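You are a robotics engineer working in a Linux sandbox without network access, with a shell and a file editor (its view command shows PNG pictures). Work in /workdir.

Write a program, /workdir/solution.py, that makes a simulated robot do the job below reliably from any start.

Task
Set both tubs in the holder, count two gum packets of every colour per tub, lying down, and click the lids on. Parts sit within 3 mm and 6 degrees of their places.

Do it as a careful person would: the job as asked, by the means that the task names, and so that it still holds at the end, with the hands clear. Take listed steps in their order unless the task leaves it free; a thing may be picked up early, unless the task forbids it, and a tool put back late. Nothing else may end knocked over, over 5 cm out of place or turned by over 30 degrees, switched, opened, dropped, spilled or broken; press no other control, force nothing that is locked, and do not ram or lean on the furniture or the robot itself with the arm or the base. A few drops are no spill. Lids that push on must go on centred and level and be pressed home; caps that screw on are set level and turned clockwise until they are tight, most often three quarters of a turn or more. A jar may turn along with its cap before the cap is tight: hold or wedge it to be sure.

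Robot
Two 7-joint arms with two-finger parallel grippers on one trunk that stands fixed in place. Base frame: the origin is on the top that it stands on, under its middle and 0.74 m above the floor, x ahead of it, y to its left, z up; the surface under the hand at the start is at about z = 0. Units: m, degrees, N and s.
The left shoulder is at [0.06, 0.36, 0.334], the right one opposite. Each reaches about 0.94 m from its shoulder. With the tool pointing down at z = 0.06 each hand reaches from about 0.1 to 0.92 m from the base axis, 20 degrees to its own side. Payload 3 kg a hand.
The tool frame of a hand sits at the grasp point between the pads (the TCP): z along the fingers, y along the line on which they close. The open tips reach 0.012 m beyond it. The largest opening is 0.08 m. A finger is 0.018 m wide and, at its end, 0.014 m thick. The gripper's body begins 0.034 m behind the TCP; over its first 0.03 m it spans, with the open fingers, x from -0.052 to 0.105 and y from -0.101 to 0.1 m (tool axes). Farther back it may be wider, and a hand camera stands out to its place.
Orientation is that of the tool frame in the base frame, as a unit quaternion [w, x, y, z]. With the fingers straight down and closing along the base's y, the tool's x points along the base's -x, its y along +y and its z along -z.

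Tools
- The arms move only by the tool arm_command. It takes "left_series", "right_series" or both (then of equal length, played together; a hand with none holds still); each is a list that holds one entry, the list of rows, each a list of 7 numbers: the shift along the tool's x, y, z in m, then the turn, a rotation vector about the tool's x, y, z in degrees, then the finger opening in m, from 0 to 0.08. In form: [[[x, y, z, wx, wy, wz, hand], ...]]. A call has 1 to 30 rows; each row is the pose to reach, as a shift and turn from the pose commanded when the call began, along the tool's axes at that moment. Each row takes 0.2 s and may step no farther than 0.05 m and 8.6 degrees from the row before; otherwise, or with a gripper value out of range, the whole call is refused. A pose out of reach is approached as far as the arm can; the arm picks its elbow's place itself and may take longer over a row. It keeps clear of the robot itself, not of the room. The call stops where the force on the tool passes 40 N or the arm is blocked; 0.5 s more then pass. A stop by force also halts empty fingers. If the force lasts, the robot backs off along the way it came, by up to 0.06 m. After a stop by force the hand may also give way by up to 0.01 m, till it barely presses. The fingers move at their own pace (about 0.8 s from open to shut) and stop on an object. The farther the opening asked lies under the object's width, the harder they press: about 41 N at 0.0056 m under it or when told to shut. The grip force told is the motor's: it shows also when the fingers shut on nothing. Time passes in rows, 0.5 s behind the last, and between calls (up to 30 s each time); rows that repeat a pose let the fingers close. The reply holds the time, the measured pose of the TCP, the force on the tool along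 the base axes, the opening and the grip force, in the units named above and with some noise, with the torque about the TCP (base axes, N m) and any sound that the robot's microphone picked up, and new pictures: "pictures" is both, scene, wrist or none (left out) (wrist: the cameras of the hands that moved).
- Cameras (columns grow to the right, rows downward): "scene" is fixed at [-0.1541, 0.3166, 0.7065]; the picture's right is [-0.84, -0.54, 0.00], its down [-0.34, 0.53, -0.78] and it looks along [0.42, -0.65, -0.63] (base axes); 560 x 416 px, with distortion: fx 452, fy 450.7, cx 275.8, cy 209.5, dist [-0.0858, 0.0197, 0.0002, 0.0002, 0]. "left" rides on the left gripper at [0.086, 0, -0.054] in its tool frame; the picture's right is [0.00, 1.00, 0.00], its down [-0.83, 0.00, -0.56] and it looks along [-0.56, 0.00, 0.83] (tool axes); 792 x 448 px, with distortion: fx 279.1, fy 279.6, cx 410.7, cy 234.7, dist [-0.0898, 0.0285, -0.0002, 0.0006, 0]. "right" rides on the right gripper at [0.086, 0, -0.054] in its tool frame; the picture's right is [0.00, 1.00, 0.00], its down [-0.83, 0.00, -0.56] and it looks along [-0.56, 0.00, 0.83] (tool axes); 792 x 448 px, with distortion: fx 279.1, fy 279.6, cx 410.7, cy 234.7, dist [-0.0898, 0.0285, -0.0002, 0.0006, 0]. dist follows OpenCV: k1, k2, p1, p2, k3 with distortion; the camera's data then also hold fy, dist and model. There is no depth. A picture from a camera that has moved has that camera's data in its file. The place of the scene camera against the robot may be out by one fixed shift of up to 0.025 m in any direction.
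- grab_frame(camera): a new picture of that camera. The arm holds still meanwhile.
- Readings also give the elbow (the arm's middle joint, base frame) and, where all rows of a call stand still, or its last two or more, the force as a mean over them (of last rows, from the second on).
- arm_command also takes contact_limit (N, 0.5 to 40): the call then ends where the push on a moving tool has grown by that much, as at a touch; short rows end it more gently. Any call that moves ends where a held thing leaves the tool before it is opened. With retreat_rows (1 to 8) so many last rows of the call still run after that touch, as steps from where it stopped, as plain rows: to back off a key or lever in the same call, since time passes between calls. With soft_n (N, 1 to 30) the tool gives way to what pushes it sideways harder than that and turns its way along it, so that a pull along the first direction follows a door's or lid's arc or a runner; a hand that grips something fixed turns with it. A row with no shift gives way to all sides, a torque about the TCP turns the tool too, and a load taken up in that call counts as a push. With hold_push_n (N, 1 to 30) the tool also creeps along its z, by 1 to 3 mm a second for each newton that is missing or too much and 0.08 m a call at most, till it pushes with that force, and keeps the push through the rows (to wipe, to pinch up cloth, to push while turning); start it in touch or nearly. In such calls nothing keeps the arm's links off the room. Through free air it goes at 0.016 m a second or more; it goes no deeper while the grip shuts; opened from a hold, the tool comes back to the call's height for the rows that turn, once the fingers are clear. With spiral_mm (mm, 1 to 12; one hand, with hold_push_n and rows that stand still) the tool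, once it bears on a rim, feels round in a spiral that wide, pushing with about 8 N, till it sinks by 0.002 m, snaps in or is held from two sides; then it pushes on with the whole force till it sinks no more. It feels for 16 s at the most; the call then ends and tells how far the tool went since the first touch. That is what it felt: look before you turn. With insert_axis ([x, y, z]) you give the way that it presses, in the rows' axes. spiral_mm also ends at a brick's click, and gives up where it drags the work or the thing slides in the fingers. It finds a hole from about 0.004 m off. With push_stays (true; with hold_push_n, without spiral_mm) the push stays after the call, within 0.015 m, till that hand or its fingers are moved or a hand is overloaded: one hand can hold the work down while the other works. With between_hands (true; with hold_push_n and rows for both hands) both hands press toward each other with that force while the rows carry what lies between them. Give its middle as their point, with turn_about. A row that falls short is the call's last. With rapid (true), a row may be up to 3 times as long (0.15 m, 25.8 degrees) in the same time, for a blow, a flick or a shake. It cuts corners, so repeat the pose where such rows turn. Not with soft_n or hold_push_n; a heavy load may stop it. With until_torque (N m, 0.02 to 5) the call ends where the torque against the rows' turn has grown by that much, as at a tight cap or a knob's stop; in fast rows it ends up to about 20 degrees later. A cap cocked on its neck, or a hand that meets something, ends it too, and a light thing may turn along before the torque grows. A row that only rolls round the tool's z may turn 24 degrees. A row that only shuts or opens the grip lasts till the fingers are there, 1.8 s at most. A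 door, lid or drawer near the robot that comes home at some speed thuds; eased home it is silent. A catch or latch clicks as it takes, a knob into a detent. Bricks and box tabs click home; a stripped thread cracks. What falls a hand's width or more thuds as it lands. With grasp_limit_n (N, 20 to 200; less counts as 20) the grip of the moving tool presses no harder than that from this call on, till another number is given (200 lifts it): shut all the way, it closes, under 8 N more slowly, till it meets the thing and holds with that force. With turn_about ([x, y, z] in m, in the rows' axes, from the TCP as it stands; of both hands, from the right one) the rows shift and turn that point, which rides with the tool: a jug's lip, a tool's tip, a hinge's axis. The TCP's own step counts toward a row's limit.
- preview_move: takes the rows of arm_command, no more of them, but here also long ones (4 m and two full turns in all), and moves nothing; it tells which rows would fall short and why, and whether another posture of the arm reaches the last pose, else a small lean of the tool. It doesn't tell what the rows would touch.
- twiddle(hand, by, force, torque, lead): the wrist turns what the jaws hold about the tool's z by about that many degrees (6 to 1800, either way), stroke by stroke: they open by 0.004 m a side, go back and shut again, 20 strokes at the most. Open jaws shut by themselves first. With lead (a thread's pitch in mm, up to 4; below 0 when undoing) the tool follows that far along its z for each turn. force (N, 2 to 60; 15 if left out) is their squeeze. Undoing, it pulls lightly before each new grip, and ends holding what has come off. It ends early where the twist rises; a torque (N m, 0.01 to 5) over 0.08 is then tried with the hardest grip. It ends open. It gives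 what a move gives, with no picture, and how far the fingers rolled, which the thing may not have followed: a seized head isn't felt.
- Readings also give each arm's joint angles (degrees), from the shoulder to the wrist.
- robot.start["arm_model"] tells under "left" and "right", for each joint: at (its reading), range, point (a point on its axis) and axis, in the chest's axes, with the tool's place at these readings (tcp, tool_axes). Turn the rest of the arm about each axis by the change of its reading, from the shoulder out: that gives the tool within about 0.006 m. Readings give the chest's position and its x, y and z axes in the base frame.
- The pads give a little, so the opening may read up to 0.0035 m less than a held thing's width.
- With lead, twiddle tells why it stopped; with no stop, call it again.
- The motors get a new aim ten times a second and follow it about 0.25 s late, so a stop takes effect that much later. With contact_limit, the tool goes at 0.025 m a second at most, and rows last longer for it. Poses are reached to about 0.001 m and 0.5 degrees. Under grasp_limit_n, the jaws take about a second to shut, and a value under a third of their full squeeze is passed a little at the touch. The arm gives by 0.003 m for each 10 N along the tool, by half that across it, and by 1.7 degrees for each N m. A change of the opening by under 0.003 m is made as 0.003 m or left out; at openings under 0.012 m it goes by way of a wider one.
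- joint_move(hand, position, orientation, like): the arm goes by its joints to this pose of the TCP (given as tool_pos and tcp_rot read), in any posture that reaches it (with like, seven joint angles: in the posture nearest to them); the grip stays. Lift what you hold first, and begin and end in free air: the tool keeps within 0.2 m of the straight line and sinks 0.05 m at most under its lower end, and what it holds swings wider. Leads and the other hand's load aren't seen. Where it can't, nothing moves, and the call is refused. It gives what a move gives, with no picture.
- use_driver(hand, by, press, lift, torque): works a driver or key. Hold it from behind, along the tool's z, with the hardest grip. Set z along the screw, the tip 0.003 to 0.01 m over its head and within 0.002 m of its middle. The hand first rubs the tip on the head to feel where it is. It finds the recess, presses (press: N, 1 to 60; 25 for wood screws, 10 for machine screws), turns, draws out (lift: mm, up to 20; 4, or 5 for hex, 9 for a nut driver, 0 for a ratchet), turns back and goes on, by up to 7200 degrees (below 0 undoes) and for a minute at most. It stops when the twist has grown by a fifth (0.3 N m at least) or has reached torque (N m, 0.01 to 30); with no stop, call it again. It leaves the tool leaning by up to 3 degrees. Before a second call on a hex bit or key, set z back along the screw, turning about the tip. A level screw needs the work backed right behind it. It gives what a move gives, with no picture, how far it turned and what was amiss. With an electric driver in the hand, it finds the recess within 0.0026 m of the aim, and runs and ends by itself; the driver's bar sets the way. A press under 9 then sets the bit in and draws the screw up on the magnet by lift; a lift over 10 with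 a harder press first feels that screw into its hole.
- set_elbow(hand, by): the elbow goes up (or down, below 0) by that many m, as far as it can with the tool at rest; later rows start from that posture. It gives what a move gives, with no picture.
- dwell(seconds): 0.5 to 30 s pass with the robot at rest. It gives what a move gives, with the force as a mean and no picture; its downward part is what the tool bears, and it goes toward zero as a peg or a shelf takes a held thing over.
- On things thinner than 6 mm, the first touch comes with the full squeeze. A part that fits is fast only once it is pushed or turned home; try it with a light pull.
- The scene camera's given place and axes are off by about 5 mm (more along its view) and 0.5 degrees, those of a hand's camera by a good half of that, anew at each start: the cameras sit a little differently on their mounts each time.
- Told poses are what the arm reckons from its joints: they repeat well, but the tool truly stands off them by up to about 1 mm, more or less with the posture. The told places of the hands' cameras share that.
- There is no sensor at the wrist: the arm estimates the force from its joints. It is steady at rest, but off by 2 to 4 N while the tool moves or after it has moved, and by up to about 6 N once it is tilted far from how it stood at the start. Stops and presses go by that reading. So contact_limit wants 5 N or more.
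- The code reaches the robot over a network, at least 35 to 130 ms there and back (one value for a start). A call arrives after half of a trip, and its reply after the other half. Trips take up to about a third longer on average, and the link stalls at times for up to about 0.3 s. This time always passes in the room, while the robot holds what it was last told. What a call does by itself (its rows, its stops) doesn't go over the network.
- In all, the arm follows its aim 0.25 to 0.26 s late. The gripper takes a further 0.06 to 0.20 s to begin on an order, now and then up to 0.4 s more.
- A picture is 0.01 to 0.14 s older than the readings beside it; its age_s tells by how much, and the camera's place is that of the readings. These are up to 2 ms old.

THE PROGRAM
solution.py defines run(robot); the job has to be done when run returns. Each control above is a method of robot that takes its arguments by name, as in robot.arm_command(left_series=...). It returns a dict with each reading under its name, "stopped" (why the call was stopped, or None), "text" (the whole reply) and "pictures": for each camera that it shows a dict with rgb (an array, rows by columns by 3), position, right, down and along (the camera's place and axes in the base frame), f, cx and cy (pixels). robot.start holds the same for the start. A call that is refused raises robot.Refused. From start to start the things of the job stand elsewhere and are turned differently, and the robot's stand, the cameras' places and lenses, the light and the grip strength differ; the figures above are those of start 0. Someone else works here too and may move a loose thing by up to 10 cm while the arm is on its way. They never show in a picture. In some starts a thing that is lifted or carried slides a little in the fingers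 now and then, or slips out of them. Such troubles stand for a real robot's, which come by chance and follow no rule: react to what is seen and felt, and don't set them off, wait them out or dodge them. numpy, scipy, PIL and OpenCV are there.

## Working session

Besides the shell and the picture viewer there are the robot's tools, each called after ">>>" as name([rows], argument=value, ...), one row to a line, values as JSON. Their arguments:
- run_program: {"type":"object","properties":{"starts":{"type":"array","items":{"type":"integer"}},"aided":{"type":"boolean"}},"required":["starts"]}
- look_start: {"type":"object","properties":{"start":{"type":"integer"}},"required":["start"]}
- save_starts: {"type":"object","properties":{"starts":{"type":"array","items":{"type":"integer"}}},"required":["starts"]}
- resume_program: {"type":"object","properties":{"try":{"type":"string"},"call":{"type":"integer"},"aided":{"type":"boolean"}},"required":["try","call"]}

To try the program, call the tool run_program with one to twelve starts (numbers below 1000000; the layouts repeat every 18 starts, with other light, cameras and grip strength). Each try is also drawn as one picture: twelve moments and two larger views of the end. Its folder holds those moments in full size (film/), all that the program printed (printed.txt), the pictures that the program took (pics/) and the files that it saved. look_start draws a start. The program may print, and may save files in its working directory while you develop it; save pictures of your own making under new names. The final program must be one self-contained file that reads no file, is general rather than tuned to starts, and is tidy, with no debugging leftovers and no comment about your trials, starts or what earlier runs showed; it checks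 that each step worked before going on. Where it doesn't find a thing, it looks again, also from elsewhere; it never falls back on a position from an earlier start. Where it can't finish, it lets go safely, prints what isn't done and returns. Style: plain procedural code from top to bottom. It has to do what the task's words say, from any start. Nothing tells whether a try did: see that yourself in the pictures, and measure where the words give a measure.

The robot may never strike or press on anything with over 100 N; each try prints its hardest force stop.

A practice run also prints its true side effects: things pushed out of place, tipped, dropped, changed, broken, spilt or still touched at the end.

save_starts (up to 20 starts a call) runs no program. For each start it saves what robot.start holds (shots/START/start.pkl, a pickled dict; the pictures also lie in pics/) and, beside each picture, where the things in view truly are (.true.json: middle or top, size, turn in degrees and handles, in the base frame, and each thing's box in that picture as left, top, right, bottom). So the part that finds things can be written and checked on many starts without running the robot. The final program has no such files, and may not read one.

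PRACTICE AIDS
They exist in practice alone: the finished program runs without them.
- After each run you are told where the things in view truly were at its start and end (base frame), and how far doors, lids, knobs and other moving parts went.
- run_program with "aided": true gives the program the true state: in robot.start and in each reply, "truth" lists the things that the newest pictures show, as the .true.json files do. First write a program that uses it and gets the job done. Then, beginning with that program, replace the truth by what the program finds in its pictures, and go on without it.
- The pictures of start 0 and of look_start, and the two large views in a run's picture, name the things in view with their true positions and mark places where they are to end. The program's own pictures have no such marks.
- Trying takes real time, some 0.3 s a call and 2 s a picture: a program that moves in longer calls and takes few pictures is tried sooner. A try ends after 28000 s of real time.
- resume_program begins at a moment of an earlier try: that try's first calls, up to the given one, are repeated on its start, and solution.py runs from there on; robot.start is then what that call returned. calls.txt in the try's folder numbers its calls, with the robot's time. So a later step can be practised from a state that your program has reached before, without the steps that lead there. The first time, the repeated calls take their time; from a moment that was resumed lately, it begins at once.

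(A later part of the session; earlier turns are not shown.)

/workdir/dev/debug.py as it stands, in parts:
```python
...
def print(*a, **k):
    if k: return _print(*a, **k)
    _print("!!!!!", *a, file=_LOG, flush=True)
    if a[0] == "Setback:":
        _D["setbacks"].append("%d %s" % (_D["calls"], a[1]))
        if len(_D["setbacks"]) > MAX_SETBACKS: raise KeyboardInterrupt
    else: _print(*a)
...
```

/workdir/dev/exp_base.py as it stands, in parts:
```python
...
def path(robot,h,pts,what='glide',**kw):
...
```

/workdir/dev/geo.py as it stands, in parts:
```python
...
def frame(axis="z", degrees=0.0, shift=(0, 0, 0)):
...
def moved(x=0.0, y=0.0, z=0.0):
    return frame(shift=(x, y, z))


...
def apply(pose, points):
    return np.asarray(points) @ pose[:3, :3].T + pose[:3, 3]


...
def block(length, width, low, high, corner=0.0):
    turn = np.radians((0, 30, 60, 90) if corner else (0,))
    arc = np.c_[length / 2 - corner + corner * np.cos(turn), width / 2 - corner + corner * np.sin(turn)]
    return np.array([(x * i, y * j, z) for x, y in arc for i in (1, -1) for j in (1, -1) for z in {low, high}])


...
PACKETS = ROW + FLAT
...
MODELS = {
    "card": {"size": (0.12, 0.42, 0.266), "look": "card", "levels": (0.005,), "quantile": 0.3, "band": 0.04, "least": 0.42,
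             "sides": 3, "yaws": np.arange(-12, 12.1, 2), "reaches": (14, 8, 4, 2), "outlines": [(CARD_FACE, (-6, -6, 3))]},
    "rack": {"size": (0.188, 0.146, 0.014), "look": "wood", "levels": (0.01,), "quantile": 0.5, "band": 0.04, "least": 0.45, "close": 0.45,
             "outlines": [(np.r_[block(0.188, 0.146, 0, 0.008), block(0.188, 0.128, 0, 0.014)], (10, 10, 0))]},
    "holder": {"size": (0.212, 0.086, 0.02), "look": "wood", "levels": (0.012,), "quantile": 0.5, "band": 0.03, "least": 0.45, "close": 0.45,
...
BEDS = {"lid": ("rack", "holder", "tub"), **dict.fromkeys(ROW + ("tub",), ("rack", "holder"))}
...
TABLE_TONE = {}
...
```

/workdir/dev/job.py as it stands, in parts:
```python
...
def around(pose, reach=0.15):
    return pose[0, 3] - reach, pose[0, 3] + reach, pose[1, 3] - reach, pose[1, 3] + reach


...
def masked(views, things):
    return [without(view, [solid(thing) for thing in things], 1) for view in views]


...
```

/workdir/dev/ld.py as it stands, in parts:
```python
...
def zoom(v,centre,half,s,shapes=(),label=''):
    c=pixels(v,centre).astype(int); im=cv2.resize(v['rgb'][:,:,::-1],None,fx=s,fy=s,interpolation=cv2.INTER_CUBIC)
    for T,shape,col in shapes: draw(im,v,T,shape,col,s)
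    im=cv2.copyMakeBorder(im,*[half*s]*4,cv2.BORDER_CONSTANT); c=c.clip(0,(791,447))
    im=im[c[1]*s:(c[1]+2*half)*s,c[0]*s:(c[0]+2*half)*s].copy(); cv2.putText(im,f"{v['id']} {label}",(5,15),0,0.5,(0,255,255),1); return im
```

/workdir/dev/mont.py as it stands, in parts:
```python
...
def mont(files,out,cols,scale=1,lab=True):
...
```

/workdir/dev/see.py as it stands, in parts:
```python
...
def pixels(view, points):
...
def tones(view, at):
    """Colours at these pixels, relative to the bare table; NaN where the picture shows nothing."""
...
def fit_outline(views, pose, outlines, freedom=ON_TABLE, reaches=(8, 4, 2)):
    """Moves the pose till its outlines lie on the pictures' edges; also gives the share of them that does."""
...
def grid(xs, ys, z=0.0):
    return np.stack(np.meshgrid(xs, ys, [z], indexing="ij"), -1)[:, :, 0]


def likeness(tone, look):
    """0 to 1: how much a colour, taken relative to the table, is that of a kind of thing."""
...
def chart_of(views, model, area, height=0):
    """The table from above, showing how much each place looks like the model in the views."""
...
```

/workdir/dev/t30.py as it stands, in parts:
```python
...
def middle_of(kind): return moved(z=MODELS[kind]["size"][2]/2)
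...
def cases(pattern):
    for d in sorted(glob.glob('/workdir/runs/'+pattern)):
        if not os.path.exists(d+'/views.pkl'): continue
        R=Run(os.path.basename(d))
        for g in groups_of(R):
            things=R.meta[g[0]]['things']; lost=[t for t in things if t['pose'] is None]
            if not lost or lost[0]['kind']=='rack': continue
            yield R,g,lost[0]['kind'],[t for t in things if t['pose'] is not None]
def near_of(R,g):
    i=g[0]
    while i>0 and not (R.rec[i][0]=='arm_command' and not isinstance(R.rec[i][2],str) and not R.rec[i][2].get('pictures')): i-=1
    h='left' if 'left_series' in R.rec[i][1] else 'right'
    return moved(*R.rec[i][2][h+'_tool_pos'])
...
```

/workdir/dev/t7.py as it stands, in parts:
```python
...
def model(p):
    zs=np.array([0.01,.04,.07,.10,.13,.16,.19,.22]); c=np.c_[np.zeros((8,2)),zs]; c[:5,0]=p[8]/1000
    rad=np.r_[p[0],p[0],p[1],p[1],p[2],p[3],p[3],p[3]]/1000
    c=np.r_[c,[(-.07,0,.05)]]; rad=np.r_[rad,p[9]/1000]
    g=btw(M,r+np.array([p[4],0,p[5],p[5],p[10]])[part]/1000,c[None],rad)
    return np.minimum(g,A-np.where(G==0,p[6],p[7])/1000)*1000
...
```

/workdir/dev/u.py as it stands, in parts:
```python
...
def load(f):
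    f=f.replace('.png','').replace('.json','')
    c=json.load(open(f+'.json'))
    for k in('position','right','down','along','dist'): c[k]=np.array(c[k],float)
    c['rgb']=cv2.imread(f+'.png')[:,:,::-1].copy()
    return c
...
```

```bash
cd /workdir && cat > dev/t31.py <<'EOF'
exec(open('/workdir/dev/t30.py').read())
def lumps(views, model, area):
    step = min(model["size"][1] / 8, 0.005).__round__(4) if model["size"][1]>0.03 else 0.003
    xs, ys, zs = np.arange(area[0], area[1], step), np.arange(area[2], area[3], step), np.arange(0.003, 0.11, step)
    space = np.stack(np.meshgrid(xs, ys, zs, indexing="ij"), -1)
    votes = 0
    for view in views:
        like = likeness(view["tone"] - TABLE_TONE[view["hand"]], model["look"]).astype(np.float32)
        like[ndimage.binary_fill_holes(like > 0.5)] = 1
        at = pixels(view, space.reshape(len(xs), -1, 3)).astype(np.float32)
        votes += np.nan_to_num(2 * cv2.remap(like, at, None, cv2.INTER_NEAREST, borderValue=np.nan) - 1)
    room = ndimage.gaussian_filter(votes.reshape(space.shape[:3]).clip(0) ** 2 / len(views) ** 2, model["size"][0] / 5 / step, mode="constant")
    found = []
    while len(found) < 3 and room.max() > 0.01:
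        found.append((space[np.unravel_index(room.argmax(), room.shape)], room.max()))
        room[norm(space - found[-1][0], axis=-1) < 0.7 * model["size"][0]] = 0
    return found
if sys.argv[0].endswith('t31.py'):
  for R,g,kind,things in cases(sys.argv[1]):
    views=[R.view(i) for i in g]; near=near_of(R,g)
    t=time.time(); L=lumps(masked(views,things),MODELS[kind],around(near,0.2))
    key='packet' if kind in PACKETS else kind
    tr=[t for v in views for t in v['truth'] or [] if t['name'].endswith(key)]
    out=[]
    for c,s in L[:2]:
        b=min(tr,key=lambda t:norm(c-t['centre'])) if tr else None
        out.append('%.2f %s'%(s,(np.round((c-b['centre'])*1000).astype(int).tolist(),b.get('tilt')) if b else c.round(3)))
    print(R.dir[-3:],g[0],kind,' | '.join(out),'%.1fs'%(time.time()-t))
EOF
OMP_NUM_THREADS=1 python3 dev/t31.py '021_start*' 2>&1 | cut -c1-150 | awk 'NR%1==0' | grep -vE "^(180 (97|112|147|162|176)|181 (265|279)|187 (384|407|424))"
```

```text
180 82 tub 0.79 ([5, -8, -12], 90) | 0.31 ([-5, -28, 38], 90) 0.2s
180 132 tub 0.89 ([4, -7, -6], 90) | 0.46 ([-16, 3, 44], 90) 0.1s
181 77 tub 0.65 ([-20, 5, -1], 90) | 0.40 ([-246, -87, 10], 0) 0.2s
181 136 tub 0.67 ([-158, 62, -6], 90) | 0.61 ([-3, 22, -6], 90) 0.2s
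181 204 tub 0.89 ([10, 11, 5], 0) | 0.64 ([-40, 31, -5], 0) 0.2s
181 232 tub 0.51 ([23, 16, 4], 90) | 0.37 ([33, 61, 34], 90) 0.1s
181 249 tub 0.94 ([4, 2, 9], 90) | 0.37 ([-46, 12, -11], 90) 0.1s
182 86 tub 0.91 ([-2, 1, 0], 0) | 0.60 ([-22, 11, 50], 0) 0.2s
183 147 lid  0.1s
183 193 lid 0.73 [0.441 0.17  0.023] | 0.13 [0.431 0.22  0.003] 0.2s
183 218 lid 0.18 [0.43  0.137 0.023] | 0.08 [0.48  0.117 0.013] 0.2s
183 242 lid 0.73 [0.431 0.136 0.023] | 0.14 [0.456 0.181 0.003] 0.2s
183 278 lid 0.03 [0.361 0.043 0.088] | 0.02 [ 0.336 -0.017  0.088] 0.2s
183 303 lid 0.13 [0.409 0.035 0.018] | 0.09 [ 0.409 -0.02   0.018] 0.2s
184 111 tub 0.93 ([-5, -6, 4], 90) | 0.77 ([-96, -42, -3], 0) 0.2s
184 133 tub 0.93 ([-10, -1, 5], 0) | 0.52 ([-20, 19, 55], 0) 0.2s
184 157 tub 0.90 ([-101, -62, -19], 15) | 0.77 ([-111, 33, -24], 15) 0.2s
185 103 lid 0.61 [ 0.368 -0.076  0.023] | 0.15 [ 0.403 -0.116  0.008] 0.2s
186 69 tub 0.66 ([-10, -5, 0], 0) | 0.34 ([-20, -5, 55], 0) 0.2s
186 126 lid 0.73 [ 0.361 -0.14   0.023] | 0.18 [ 0.371 -0.09   0.003] 0.2s
186 151 lid 0.73 [ 0.35  -0.176  0.023] | 0.14 [ 0.36  -0.126  0.003] 0.2s
186 176 lid 0.39 [ 0.348 -0.088  0.023] | 0.07 [ 0.358 -0.118  0.068] 0.2s
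186 216 lid 0.68 ([1, 4, 15], 180) | 0.11 ([-9, -46, -5], 180) 0.2s
187 117 tub 0.89 ([4, 5, 0], 0) | 0.45 ([-16, 15, 50], 0) 0.2s
187 172 lid 0.71 [ 0.428 -0.191  0.023] | 0.18 [ 0.418 -0.141  0.003] 0.2s
187 197 lid 0.62 [ 0.361 -0.285  0.023] | 0.07 [ 0.311 -0.275  0.003] 0.2s
187 225 lid 0.34 [ 0.374 -0.566  0.023] | 0.11 [ 0.394 -0.616  0.013] 0.1s
187 267 lid 0.52 [ 0.355 -0.278  0.023] | 0.05 [ 0.405 -0.288  0.003] 0.1s
187 292 lid 0.46 [ 0.351 -0.276  0.028] | 0.09 [ 0.401 -0.286  0.008] 0.1s
187 309 lid 0.80 [ 0.361 -0.291  0.033] | 0.61 [ 0.356 -0.316  0.083] 0.0s
187 448 lid 0.61 [ 0.453 -0.251  0.018] | 0.09 [ 0.403 -0.231  0.008] 0.1s
188 74 tub 0.95 ([-4, 1, 10], 0) | 0.59 ([31, -29, -20], 0) 0.1s
188 98 tub 0.95 ([0, 0, 10], 0) | 0.56 ([-79, 21, -10], 0) 0.1s
188 138 tub 0.74 ([-166, -51, 7], 0) | 0.73 ([19, 14, -8], 75) 0.2s
188 155 tub 0.94 ([7, 8, -3], 75) | 0.52 ([-183, 48, 27], 75) 0.1s
189 103 lid 0.68 [ 0.427 -0.101  0.023] | 0.11 [ 0.477 -0.091  0.003] 0.2s
189 149 lid 0.68 [0.495 0.002 0.018] | 0.13 [ 0.485 -0.028  0.063] 0.2s
189 176 lid 0.48 [ 0.431 -0.094  0.018] | 0.08 [ 0.411 -0.144  0.008] 0.1s
189 206 lid 0.68 [ 0.464 -0.142  0.023] | 0.11 [ 0.439 -0.187  0.003] 0.2s
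189 276 lid 0.63 [ 0.469 -0.144  0.023] | 0.10 [ 0.444 -0.189  0.003] 0.1s
190 106 lid 0.14 [ 0.485 -0.061  0.013] | 0.10 [ 0.49  -0.116  0.013] 0.2s
190 134 lid 0.02 [ 0.341 -0.114  0.093] | 0.01 [ 0.351 -0.059  0.083] 0.1s
190 159 lid 0.02 [ 0.341 -0.106  0.098] | 0.01 [ 0.351 -0.056  0.078] 0.1s
190 243 lid 0.72 [ 0.433 -0.061  0.023] | 0.12 [ 0.458 -0.016  0.003] 0.2s
190 338 lid 0.16 [ 0.225 -0.043  0.013] | 0.09 [ 0.215 -0.098  0.018] 0.1s
191 78 tub 0.85 ([-86, -86, -8], 0) | 0.53 ([6, -98, -15], 0) 0.2s
191 102 tub 0.47 ([-2, -45, 34], 90) | 0.32 ([26, -60, 0], 0) 0.2s
191 128 tub 0.85 ([-153, -89, -8], 116) | 0.64 ([2, -19, -13], 116) 0.2s
191 143 tub 0.65 ([10, -18, -18], 116) | 0.53 ([-80, -88, -18], 116) 0.2s
191 158 tub 0.69 ([6, -18, -13], 116) | 0.57 ([-114, -68, 12], 116) 0.2s
191 179 tub 0.94 ([-1, -2, 10], 0) | 0.43 ([-6, -7, 65], 0) 0.2s
191 203 tub 0.55 ([-27, 12, -11], 90) | 0.40 ([-87, -98, -21], 90) 0.2s
```

```bash
cd /workdir && cat > dev/t31.py <<'EOF'
exec(open('/workdir/dev/t30.py').read())
def lumps(views, model, area):
    """The middles of the lumps of space that have the model's look from nearly all sides, the likeliest first."""
    heights = np.arange(0.004, 0.11, 0.006)
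    charts = [chart_of(views, {**model, "levels": (z,), "quantile": 0.25}, area) for z in heights]
    _, xs, ys, step = charts[0]
    space = np.array([grid(xs, ys, z) for z in heights])
    width = np.median(model["size"])
    room = ndimage.gaussian_filter(np.array([chart[0] for chart in charts]), width / np.array([0.024, 2.2 * step, 2.2 * step]), mode="constant")
    found = []
    while len(found) < 3 and room.max() > 0.02:
        found.append(space[np.unravel_index(room.argmax(), room.shape)])
        room[norm((space - found[-1])[..., :2], axis=-1) < 1.1 * width] = 0
    return found
LIES = [frame("z", yaw) @ frame(axis, tilt) for axis, tilt, turn in (("x", 0, 180), ("x", 90, 180), ("y", 90, 180), ("x", 30, 360), ("y", 30, 360), ("x", 60, 360), ("y", 60, 360)) for yaw in range(0, turn, 30)]
def fit_any(views, pose, outlines, mid, reaches):
    p,s=fit_outline(views, pose @ mid, [(apply(inv(mid),sh),c) for sh,c in outlines], (20,20,20,15,15,15), reaches)
    return p @ inv(mid), s
MOUTH=(block(0.073,0.053,0.066,0.066,0.003),(15,15,0))
def find_fallen(views, carve, kind, area):
    model=MODELS[kind]; mid=middle_of(kind); out=[]
    for c in lumps(carve, model, area):
        fits=[fit_any(views, moved(*c) @ lie @ inv(mid), model["outlines"][:1], mid, (20,10,4)) for lie in LIES]
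        fits.sort(key=lambda f:-f[1])
        marks=model["outlines"]+([MOUTH] if kind=="tub" else [])
        fine=[fit_any(views, p @ mid @ frame("x",flip) @ inv(mid), marks, mid, (8,4,2)) for p,s in fits[:4] for flip in (0,180)]
        fine.sort(key=lambda f:-f[1]); p,s=fine[0]
        other=max([f[1] for f in fine if f[0][:3,2]@p[:3,2]<0.8],default=0)
        out.append((s,p,other,c,fits[0][1]))
    return sorted(out,key=lambda o:-o[0])
if sys.argv[0].endswith('t31.py'):
  keep=[]
  for R,g,kind,things in cases(sys.argv[1]):
    if (R.dir[-3:],g[0]) in {('180',97),('180',112),('180',147),('180',162),('180',176),('181',265),('181',279),('187',384),('187',407),('187',424),('191',158)}: continue
    views=[R.view(i) for i in g]; near=near_of(R,g); kind=kind.split()[-1]
    open_=masked(views,[t for t in things if t['kind'] not in BEDS[kind]])
    t=time.time(); L=find_fallen(open_, masked(views,things) if kind=='tub' else open_, kind, around(near,0.2))
    key='packet' if kind in PACKETS else kind
    tr=[t for v in views for t in v['truth'] or [] if t['name'].endswith(key)]
    out=[]
    for s,p,other,c,s0 in L[:1]:
        m=(p@middle_of(kind))[:3,3]
        b=min(tr,key=lambda t:norm(m-t['centre'])) if tr else None
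        out.append('%.2f/%.2f (%.2f) tilt %.0f up %s from %s %s'%(s,other,s0,np.degrees(np.arccos(p[2,2].clip(-1,1))),p[2,:3].round(1),np.round((c-m)*1000).astype(int).tolist(),(np.round((m-b['centre'])*1000).astype(int).tolist(),b.get('tilt')) if b else m.round(3)))
    print(R.dir[-3:],g[0],kind,' | '.join(out),[round(l[0],2) for l in L[1:]],'%.0fs'%(time.time()-t),flush=True)
    keep.append((os.path.basename(R.dir),g,kind,L))
  pickle.dump(keep,open(sys.argv[2],'wb'))
EOF
(OMP_NUM_THREADS=1 timeout 570 python3 dev/t31.py '021_start18[0-5]' v/f1.pkl > v/f1.txt 2>&1 &) ; OMP_NUM_THREADS=1 timeout 570 python3 dev/t31.py '021_start1[89][1-9]' v/f2.pkl > /dev/null 2>&1 --help & sleep 1; kill %1 2>/dev/null; OMP_NUM_THREADS=1 timeout 560 python3 dev/t31.py '021_start18[6-9]' v/f2.pkl > v/f2.txt 2>&1; cat v/f1.txt v/f2.txt
```

```text
180 82 tub 0.62/0.58 (0.77) tilt 90 up [-0.3  0.9  0. ] from [0, -3, 6] ([0, 0, 0], 90) [0.19, 0.17] 23s
180 132 tub 0.60/0.58 (0.72) tilt 90 up [ 0.3 -1.  -0. ] from [4, 0, 2] ([0, 0, -1], 90) [0.16, 0.14] 23s
181 77 tub 0.67/0.52 (0.81) tilt 93 up [ 0.  1. -0.] from [-5, 2, 3] ([0, -1, 2], 90) [0.51, 0.31] 25s
181 136 tub 0.60/0.36 (0.31) tilt 78 up [-0.1  1.   0.2] from [-35, -4, -3] ([3, -2, 8], 90) [0.43, 0.19] 24s
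181 204 tub 0.62/0.19 (0.28) tilt 83 up [-1.   0.2  0.1] from [-25, -1, -29] ([-7, -7, 22], 90) [0.44, 0.11] 25s
181 232 tub 0.59/0.45 (0.61) tilt 94 up [-0.1 -1.  -0.1] from [12, 10, 13] ([-2, -4, -2], 90) [0.23, 0.15] 24s
181 249 tub 0.51/0.50 (0.57) tilt 90 up [0. 1. 0.] from [0, 0, 12] ([0, 0, -1], 90) [0.24, 0.17] 18s
182 86 tub 0.46/0.33 (0.54) tilt 4 up [-0. -0.  1.] from [-2, 2, 0] ([2, -2, 1], 0) [0.16, 0.1] 23s
183 147 lid 0.90/0.55 (0.89) tilt 1 up [-0. -0.  1.] from [13, -7, 5] [0.319 0.122 0.077] [0.28, 0.2] 24s
183 193 lid 0.99/0.71 (0.97) tilt 1 up [ 0. -0.  1.] from [-5, 0, 9] [0.441 0.173 0.007] [0.36, 0.32] 24s
183 218 lid 0.97/0.51 (0.97) tilt 1 up [0. 0. 1.] from [-10, -8, 9] [0.456 0.149 0.007] [0.48, 0.33] 22s
183 242 lid 0.94/0.69 (0.98) tilt 1 up [ 0. -0.  1.] from [-3, 12, 9] [0.434 0.138 0.007] [0.44, 0.4] 25s
183 278 lid 0.83/0.48 (0.79) tilt 1 up [-0. -0.  1.] from [-3, 23, 1] [0.346 0.015 0.081] [0.3, 0.24] 25s
183 303 lid 0.82/0.62 (0.73) tilt 1 up [0. 0. 1.] from [8, 23, 8] [0.397 0.008 0.008] [0.32] 16s
184 111 tub 0.65/0.55 (0.80) tilt 89 up [0. 1. 0.] from [0, 0, 6] ([2, 0, -1], 90) [0.27, 0.18] 26s
184 133 tub 0.38/0.29 (0.47) tilt 3 up [-0.  0.  1.] from [-5, 2, 0] ([1, -2, 1], 0) [0.27, 0.17] 22s
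184 157 tub 0.54/0.42 (0.55) tilt 14 up [0.2 0.2 1. ] from [16, -7, 25] ([1, 0, -1], 15) [0.23, 0.23] 26s
185 103 lid 0.54/0.50 (0.92) tilt 176 up [ 0.  -0.1 -1. ] from [-8, 7, 14] [ 0.38  -0.088  0.008] [0.34, 0.29] 25s
186 69 tub 0.71/0.52 (0.90) tilt 3 up [-0.   0.1  1. ] from [5, 6, 0] ([2, -1, 1], 0) [0.19, 0.12] 24s
186 126 lid 0.98/0.65 (0.98) tilt 1 up [-0.  0.  1.] from [2, -10, 9] [ 0.362 -0.134  0.007] [0.46, 0.45] 24s
186 151 lid 0.99/0.63 (0.98) tilt 4 up [-0.   0.1  1. ] from [2, -6, 7] [ 0.35  -0.172  0.009] [0.32, 0.27] 23s
186 176 lid 0.58/0.55 (0.29) tilt 178 up [ 0.  0. -1.] from [-67, -10, 7] [ 0.353 -0.063  0.009] [0.57, 0.36] 22s
186 216 lid 0.52/0.48 (0.93) tilt 177 up [-0.   0.1 -1. ] from [4, 6, 8] ([1, 0, 0], 180) [0.33, 0.23] 24s
187 117 tub 0.43/0.36 (0.52) tilt 3 up [-0. -0.  1.] from [0, 0, 0] ([1, 0, 1], 0) [0.29, 0.1] 24s
187 172 lid 0.99/0.61 (0.99) tilt 1 up [-0.  0.  1.] from [0, -13, 10] [ 0.428 -0.183  0.006] [0.51, 0.4] 25s
187 197 lid 0.53/0.50 (0.93) tilt 169 up [ 0.2  0.  -1. ] from [-3, 3, 7] [ 0.355 -0.277  0.015] [0.33, 0.3] 24s
187 225 lid 0.92/0.65 (0.94) tilt 1 up [0. 0. 1.] from [-1, 17, 9] [ 0.38  -0.579  0.007] [0.34, 0.32] 23s
187 267 lid 0.48/0.48 (0.86) tilt 168 up [-0.2 -0.  -1. ] from [-2, 3, 7] [ 0.355 -0.277  0.015] [0.22, 0.19] 22s
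187 292 lid 0.51/0.48 (0.77) tilt 10 up [0.2 0.  1. ] from [-3, 4, 14] [ 0.354 -0.276  0.008] [0.21, 0.14] 17s
187 309 lid 0.49/0.49 (0.96) tilt 135 up [-0.2 -0.7 -0.7] from [3, 0, 2] [ 0.351 -0.282  0.026] [0.49, 0.34] 7s
187 448 lid 0.52/0.50 (0.95) tilt 179 up [-0. -0. -1.] from [3, 2, 9] [ 0.446 -0.252  0.007] [0.29, 0.14] 23s
188 74 tub 0.45/0.43 (0.61) tilt 2 up [0. 0. 1.] from [0, 1, 1] ([0, -1, 0], 0) [0.2, 0.2] 24s
188 98 tub 0.51/0.47 (0.64) tilt 3 up [-0. -0.  1.] from [-2, 0, 7] ([1, -2, 0], 0) [0.22, 0.12] 23s
188 138 tub 0.54/0.51 (0.63) tilt 75 up [-0.   1.   0.3] from [2, 5, 5] ([-1, 0, -1], 75) [0.2, 0.17] 22s
188 155 tub 0.60/0.54 (0.69) tilt 75 up [0.  1.  0.3] from [1, 4, -2] ([0, 0, 0], 75) [0.19, 0.1] 21s
189 103 lid 0.55/0.52 (0.93) tilt 177 up [-0. -0. -1.] from [-7, -4, 15] [ 0.433 -0.101  0.007] [0.28, 0.18] 26s
189 149 lid 0.99/0.59 (0.98) tilt 1 up [ 0. -0.  1.] from [-4, -11, 9] [0.496 0.006 0.007] [0.69, 0.33] 22s
189 176 lid 0.47/0.45 (0.82) tilt 176 up [ 0.   0.1 -1. ] from [2, -1, 9] [ 0.431 -0.1    0.007] [0.47, 0.14] 24s
189 206 lid 0.53/0.52 (0.86) tilt 175 up [-0.  -0.1 -1. ] from [61, 16, 8] [ 0.466 -0.149  0.008] [0.53, 0.19] 24s
189 276 lid 0.53/0.50 (0.93) tilt 176 up [-0.  -0.1 -1. ] from [0, 3, 9] [ 0.466 -0.149  0.007] [0.24, 0.16] 23s
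```

```bash
cd /workdir && (OMP_NUM_THREADS=1 timeout 570 python3 dev/t31.py '021_start19*' v/f3.pkl > v/f3.txt 2>&1 &) ; OMP_NUM_THREADS=1 timeout 560 python3 dev/t31.py '020_start17*' v/f4.pkl > v/f4.txt 2>&1; sleep 5; cat v/f3.txt v/f4.txt
```

```text
190 106 lid 1.00/0.62 (1.00) tilt 2 up [-0. -0.  1.] from [-21, 1, 8] [ 0.508 -0.079  0.008] [0.4, 0.34] 26s
190 134 lid 0.97/0.55 (0.95) tilt 1 up [ 0. -0.  1.] from [2, -22, 1] [ 0.323 -0.094  0.081] [0.31, 0.3] 27s
190 159 lid 0.95/0.59 (0.95) tilt 29 up [0.3 0.4 0.9] from [1, -21, 6] [ 0.323 -0.089  0.082] [0.38] 18s
190 243 lid 0.99/0.69 (0.99) tilt 1 up [-0.  0.  1.] from [-5, -10, 9] [ 0.435 -0.06   0.007] [0.9, 0.37] 23s
190 338 lid 0.93/0.59 (0.88) tilt 33 up [-0.3 -0.4  0.8] from [8, -4, 11] [ 0.325 -0.091  0.083] [0.92, 0.27] 24s
191 78 tub 0.64/0.57 (0.72) tilt 1 up [ 0. -0.  1.] from [4, 6, 35] ([-1, 0, 0], 0) [0.2, 0.14] 24s
191 102 tub 0.62/0.54 (0.85) tilt 91 up [-0. -1. -0.] from [-15, -53, 47] ([0, 1, 0], 90) [0.19, 0.05] 23s
191 128 tub 0.66/0.48 (0.76) tilt 116 up [-0.  -0.9 -0.4] from [-9, -4, 19] ([-1, 1, -2], 116) [0.18, 0.1] 25s
171 124 green  [] 2s
171 134 green  [] 1s
171 341 orange  [] 2s
171 351 orange 0.34/0.34 (0.37) tilt 119 up [-0.2  0.8 -0.5] from [3, 94, -68] ([-37, 48, 74], 92) [0.16] 4s
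171 519 white 0.60/0.60 (0.60) tilt 80 up [-0.   1.   0.2] from [-7, -4, 5] ([5, 101, -11], 180) [0.6, 0.47] 25s
171 529 white 0.81/0.81 (0.82) tilt 68 up [ 0.1 -0.9  0.4] from [6, -8, -24] ([-9, 109, 24], 180) [0.81, 0.8] 8s
171 671 lid 0.86/0.48 (0.79) tilt 0 up [ 0. -0.  1.] from [10, -11, 6] [ 0.318 -0.079  0.076] [0.37] 11s
172 121 green 0.96/0.96 (0.98) tilt 84 up [0.  1.  0.1] from [-4, 0, -2] ([3, -2, 0], 175) [0.96, 0.96] 20s
172 244 purple 0.82/0.82 (0.81) tilt 16 up [ 0.2 -0.1  1. ] from [-1, 0, 2] ([0, -1, 1], 90) [0.8, 0.79] 23s
172 254 purple 1.00/1.00 (1.00) tilt 69 up [-0.8  0.4  0.4] from [40, -12, -53] ([-17, 12, 44], 90) [1.0, 0.99] 8s
172 351 orange  [] 2s
172 361 orange 0.00/0.00 (0.00) tilt 0 up [0. 0. 1.] from [0, 0, 0] ([-24, -39, 53], 90) [0.0] 1s
172 558 purple 0.78/0.78 (0.69) tilt 2 up [-0. -0.  1.] from [-24, 3, 3] ([2, -1, 0], 90) [0.78, 0.77] 22s
172 568 purple 0.99/0.99 (1.00) tilt 31 up [0.5 0.2 0.9] from [8, -6, 16] ([6, -6, 17], 90) [0.96, 0.96] 6s
172 618 green 0.89/0.89 (0.87) tilt 91 up [-0.1  1.  -0. ] from [-1, 0, -2] ([-1, 0, 0], 176) [0.89, 0.7] 17s
176 123 green  [] 2s
176 133 green  [] 0s
176 305 orange  [] 2s
176 315 orange 0.00/0.00 (0.00) tilt 0 up [0. 0. 1.] from [0, 0, 0] ([11, -55, 63], 90) [0.0] 1s
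176 498 white 0.58/0.58 (0.56) tilt 82 up [ 0.1 -1.   0.1] from [1, -4, -4] ([-4, 77, 1], 90) [0.09, 0.06] 15s
176 508 white 0.94/0.94 (0.95) tilt 79 up [0.1 1.  0.2] from [-12, 9, -38] ([7, 64, 35], 90) [0.94, 0.81] 7s
176 520 white 0.59/0.59 (0.54) tilt 80 up [0.  1.  0.2] from [4, 27, -4] ([-3, 69, 1], 90) [0.59, 0.11] 19s
176 530 white 0.94/0.94 (0.96) tilt 82 up [0.1 1.  0.1] from [-11, 12, -36] ([7, 62, 33], 90) [0.94, 0.81] 8s
```

```bash
cd /workdir && cat v/f3.txt | tail -4; cat > dev/t32.py <<'EOF'
exec(open('/workdir/dev/t31.py').read())
for f in ('f1','f2','f3'):
  if not os.path.exists(f'v/{f}.pkl'): continue
  for name,g,kind,L in pickle.load(open(f'v/{f}.pkl','rb')):
    R=Run(name); views=[R.view(i) for i in g]; things=[t for t in R.meta[g[0]]['things'] if t['pose'] is not None]
    p=L[0][1]; h=MODELS[kind]['size'][2]
    face=lambda z,k=1: apply(p,grid(np.linspace(-0.033,0.033,12)*k,np.linspace(-0.023,0.023,9)*k,z))
    if kind=='tub':
        res=[]
        for vs in (views,masked(views,things)):
            T=[np.array([tones(v,pixels(v,face(z)))[...,:2].sum(-1) for v in vs]) for z in (h,0)]
            res.append('all %.3f per view %s'%(np.nanmean(T[0])-np.nanmean(T[1]),(np.nanmean(T[0],(1,2))-np.nanmean(T[1],(1,2))).round(2)))
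        print(name[-3:],g[0],'tilt %.0f'%np.degrees(np.arccos(p[2,2])),p[:3,2].round(1),*res)
    else:
        print(name[-3:],g[0],'lid tilt %.0f'%np.degrees(np.arccos(p[2,2])),[np.nanmean([likeness(tones(v,pixels(v,face(z,0.8))),'red') for v in views]).round(2) for z in (h,0)])
EOF
OMP_NUM_THREADS=1 python3 -W ignore dev/t32.py
```

```text
191 78 tub 0.64/0.57 (0.72) tilt 1 up [ 0. -0.  1.] from [4, 6, 35] ([-1, 0, 0], 0) [0.2, 0.14] 24s
191 102 tub 0.62/0.54 (0.85) tilt 91 up [-0. -1. -0.] from [-15, -53, 47] ([0, 1, 0], 90) [0.19, 0.05] 23s
191 128 tub 0.66/0.48 (0.76) tilt 116 up [-0.  -0.9 -0.4] from [-9, -4, 19] ([-1, 1, -2], 116) [0.18, 0.1] 25s
191 143 tub 0.68/0.53 (0.68) tilt 116 up [-0.  -0.9 -0.4] from [0, -1, 18] ([-2, 1, -1], 116) [0.23, 0.16] 24s
180 82 tilt 90 [1.  0.2 0. ] all 0.005 per view [ 0.03 -0.07  0.02  0.02  0.03] all 0.002 per view [ 0.01 -0.04  0.01  0.01  0.02]
180 132 tilt 90 [ 1.  -0.1 -0. ] all -0.037 per view [-0.01  0.03 -0.07 -0.13 -0.01] all -0.004 per view [ 0.01  0.04 -0.04 -0.06  0.  ]
181 77 tilt 93 [ 0.9  0.4 -0. ] all -0.058 per view [  nan -0.05 -0.05 -0.06 -0.05] all -0.012 per view [  nan  0.   -0.01 -0.03  0.  ]
181 136 tilt 78 [ 0.4 -0.9  0.2] all -0.003 per view [ 0.01   nan -0.04  0.01 -0.01] all -0.000 per view [  nan   nan   nan   nan -0.01]
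181 204 tilt 83 [0.9 0.4 0.1] all -0.037 per view [  nan  0.51 -0.03 -0.05 -0.01] all nan per view [nan nan nan nan nan]
181 232 tilt 94 [-0.6 -0.8 -0.1] all 0.006 per view [ 0.03 -0.03  0.02 -0.     nan] all 0.006 per view [ 0.03 -0.03  0.02 -0.     nan]
181 249 tilt 90 [-0.7 -0.8  0. ] all -0.042 per view [-0.07 -0.09 -0.04  0.02] all -0.042 per view [-0.07 -0.09 -0.04  0.02]
182 86 tilt 4 [-0.  0.  1.] all 0.015 per view [-0.    0.01  0.03  0.01  0.02] all 0.025 per view [0.04 0.01 0.03 0.03 0.02]
183 147 lid tilt 1 [np.float64(0.05), np.float64(0.18)]
183 193 lid tilt 1 [np.float64(0.06), np.float64(0.16)]
183 218 lid tilt 1 [np.float64(0.05), np.float64(0.32)]
183 242 lid tilt 1 [np.float64(0.05), np.float64(0.19)]
183 278 lid tilt 1 [np.float64(0.06), np.float64(0.23)]
183 303 lid tilt 1 [np.float64(0.03), np.float64(0.11)]
184 111 tilt 89 [ 0.6 -0.8  0. ] all -0.013 per view [ 0.05 -0.06 -0.09 -0.03  0.07] all -0.008 per view [ 0.05 -0.05 -0.09 -0.03  0.07]
184 133 tilt 3 [-0.   0.1  1. ] all 0.005 per view [ 0.01 -0.04  0.03  0.03 -0.02] all 0.019 per view [0.01 0.02 0.03 0.03 0.02]
184 157 tilt 14 [ 0.2 -0.1  1. ] all 0.060 per view [0.05 0.06 0.06 0.04 0.08] all 0.043 per view [0.09  nan  nan  nan 0.02]
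185 103 lid tilt 176 [np.float64(0.94), np.float64(0.94)]
186 69 tilt 3 [-0.1  0.   1. ] all 0.026 per view [0.   0.01 0.05 0.03 0.03] all 0.034 per view [0.   0.04 0.05 0.03 0.03]
186 126 lid tilt 1 [np.float64(0.06), np.float64(0.22)]
186 151 lid tilt 4 [np.float64(0.07), np.float64(0.19)]
186 176 lid tilt 178 [np.float64(1.0), np.float64(1.0)]
186 216 lid tilt 177 [np.float64(0.88), np.float64(0.86)]
187 117 tilt 3 [-0.  0.  1.] all 0.026 per view [0.05 0.03 0.01 0.01 0.03] all 0.026 per view [0.05 0.03 0.01 0.01 0.03]
187 172 lid tilt 1 [np.float64(0.07), np.float64(0.27)]
187 197 lid tilt 169 [np.float64(0.99), np.float64(0.99)]
187 225 lid tilt 1 [np.float64(0.04), np.float64(0.16)]
187 267 lid tilt 168 [np.float64(0.91), np.float64(0.9)]
187 292 lid tilt 10 [np.float64(0.77), np.float64(0.79)]
187 309 lid tilt 135 [np.float64(1.0), np.float64(1.0)]
187 448 lid tilt 179 [np.float64(0.91), np.float64(0.89)]
188 74 tilt 2 [-0. -0.  1.] all 0.026 per view [0.04 0.01 0.01 0.04 0.04] all 0.026 per view [0.04 0.01 0.01 0.04 0.04]
188 98 tilt 3 [-0.  0.  1.] all 0.024 per view [0.01 0.01 0.03 0.04 0.04] all 0.025 per view [0.01 0.01 0.03 0.04 0.04]
188 138 tilt 75 [ 0.  -1.   0.3] all 0.018 per view [ 0.    0.07  0.02 -0.01  0.  ] all 0.013 per view [0.03 0.03 0.02  nan 0.04]
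188 155 tilt 75 [ 0.  -1.   0.3] all 0.036 per view [ 0.03  0.08 -0.06  0.05  0.07] all 0.025 per view [ 0.03  0.08 -0.07  0.01  0.07]
189 103 lid tilt 177 [np.float64(1.0), np.float64(1.0)]
189 149 lid tilt 1 [np.float64(0.04), np.float64(0.29)]
189 176 lid tilt 176 [np.float64(0.87), np.float64(0.87)]
189 206 lid tilt 175 [np.float64(0.92), np.float64(0.91)]
189 276 lid tilt 176 [np.float64(0.92), np.float64(0.91)]
```

```bash
cd /workdir && cat > dev/t33.py <<'EOF'
exec(open('/workdir/dev/t31.py').read())
ims=[]
for f in ('f1','f2','f3'):
  if not os.path.exists(f'v/{f}.pkl'): continue
  for name,g,kind,L in pickle.load(open(f'v/{f}.pkl','rb')):
    if (name[-3:],g[0]) not in (('180',82),('180',132),('181',77),('184',111),('188',155)): continue
    R=Run(name); p=L[0][1]
    for i in g[:5]:
        v=R.view(i); v['rgb']=((v['rgb'].astype(float)-v['rgb'].mean())*1.8+140).clip(0,255).astype(np.uint8)
        im=zoom(v,(p@middle_of('tub'))[:3,3],75,2,[(p,block(0.082,0.062,0.066,0.066),(0,0,255))],label=name[-3:]); ims.append(im)
mont(ims,'v/a.png',5)
EOF
OMP_NUM_THREADS=1 python3 -W ignore dev/t33.py
```

```text
(no output)
```

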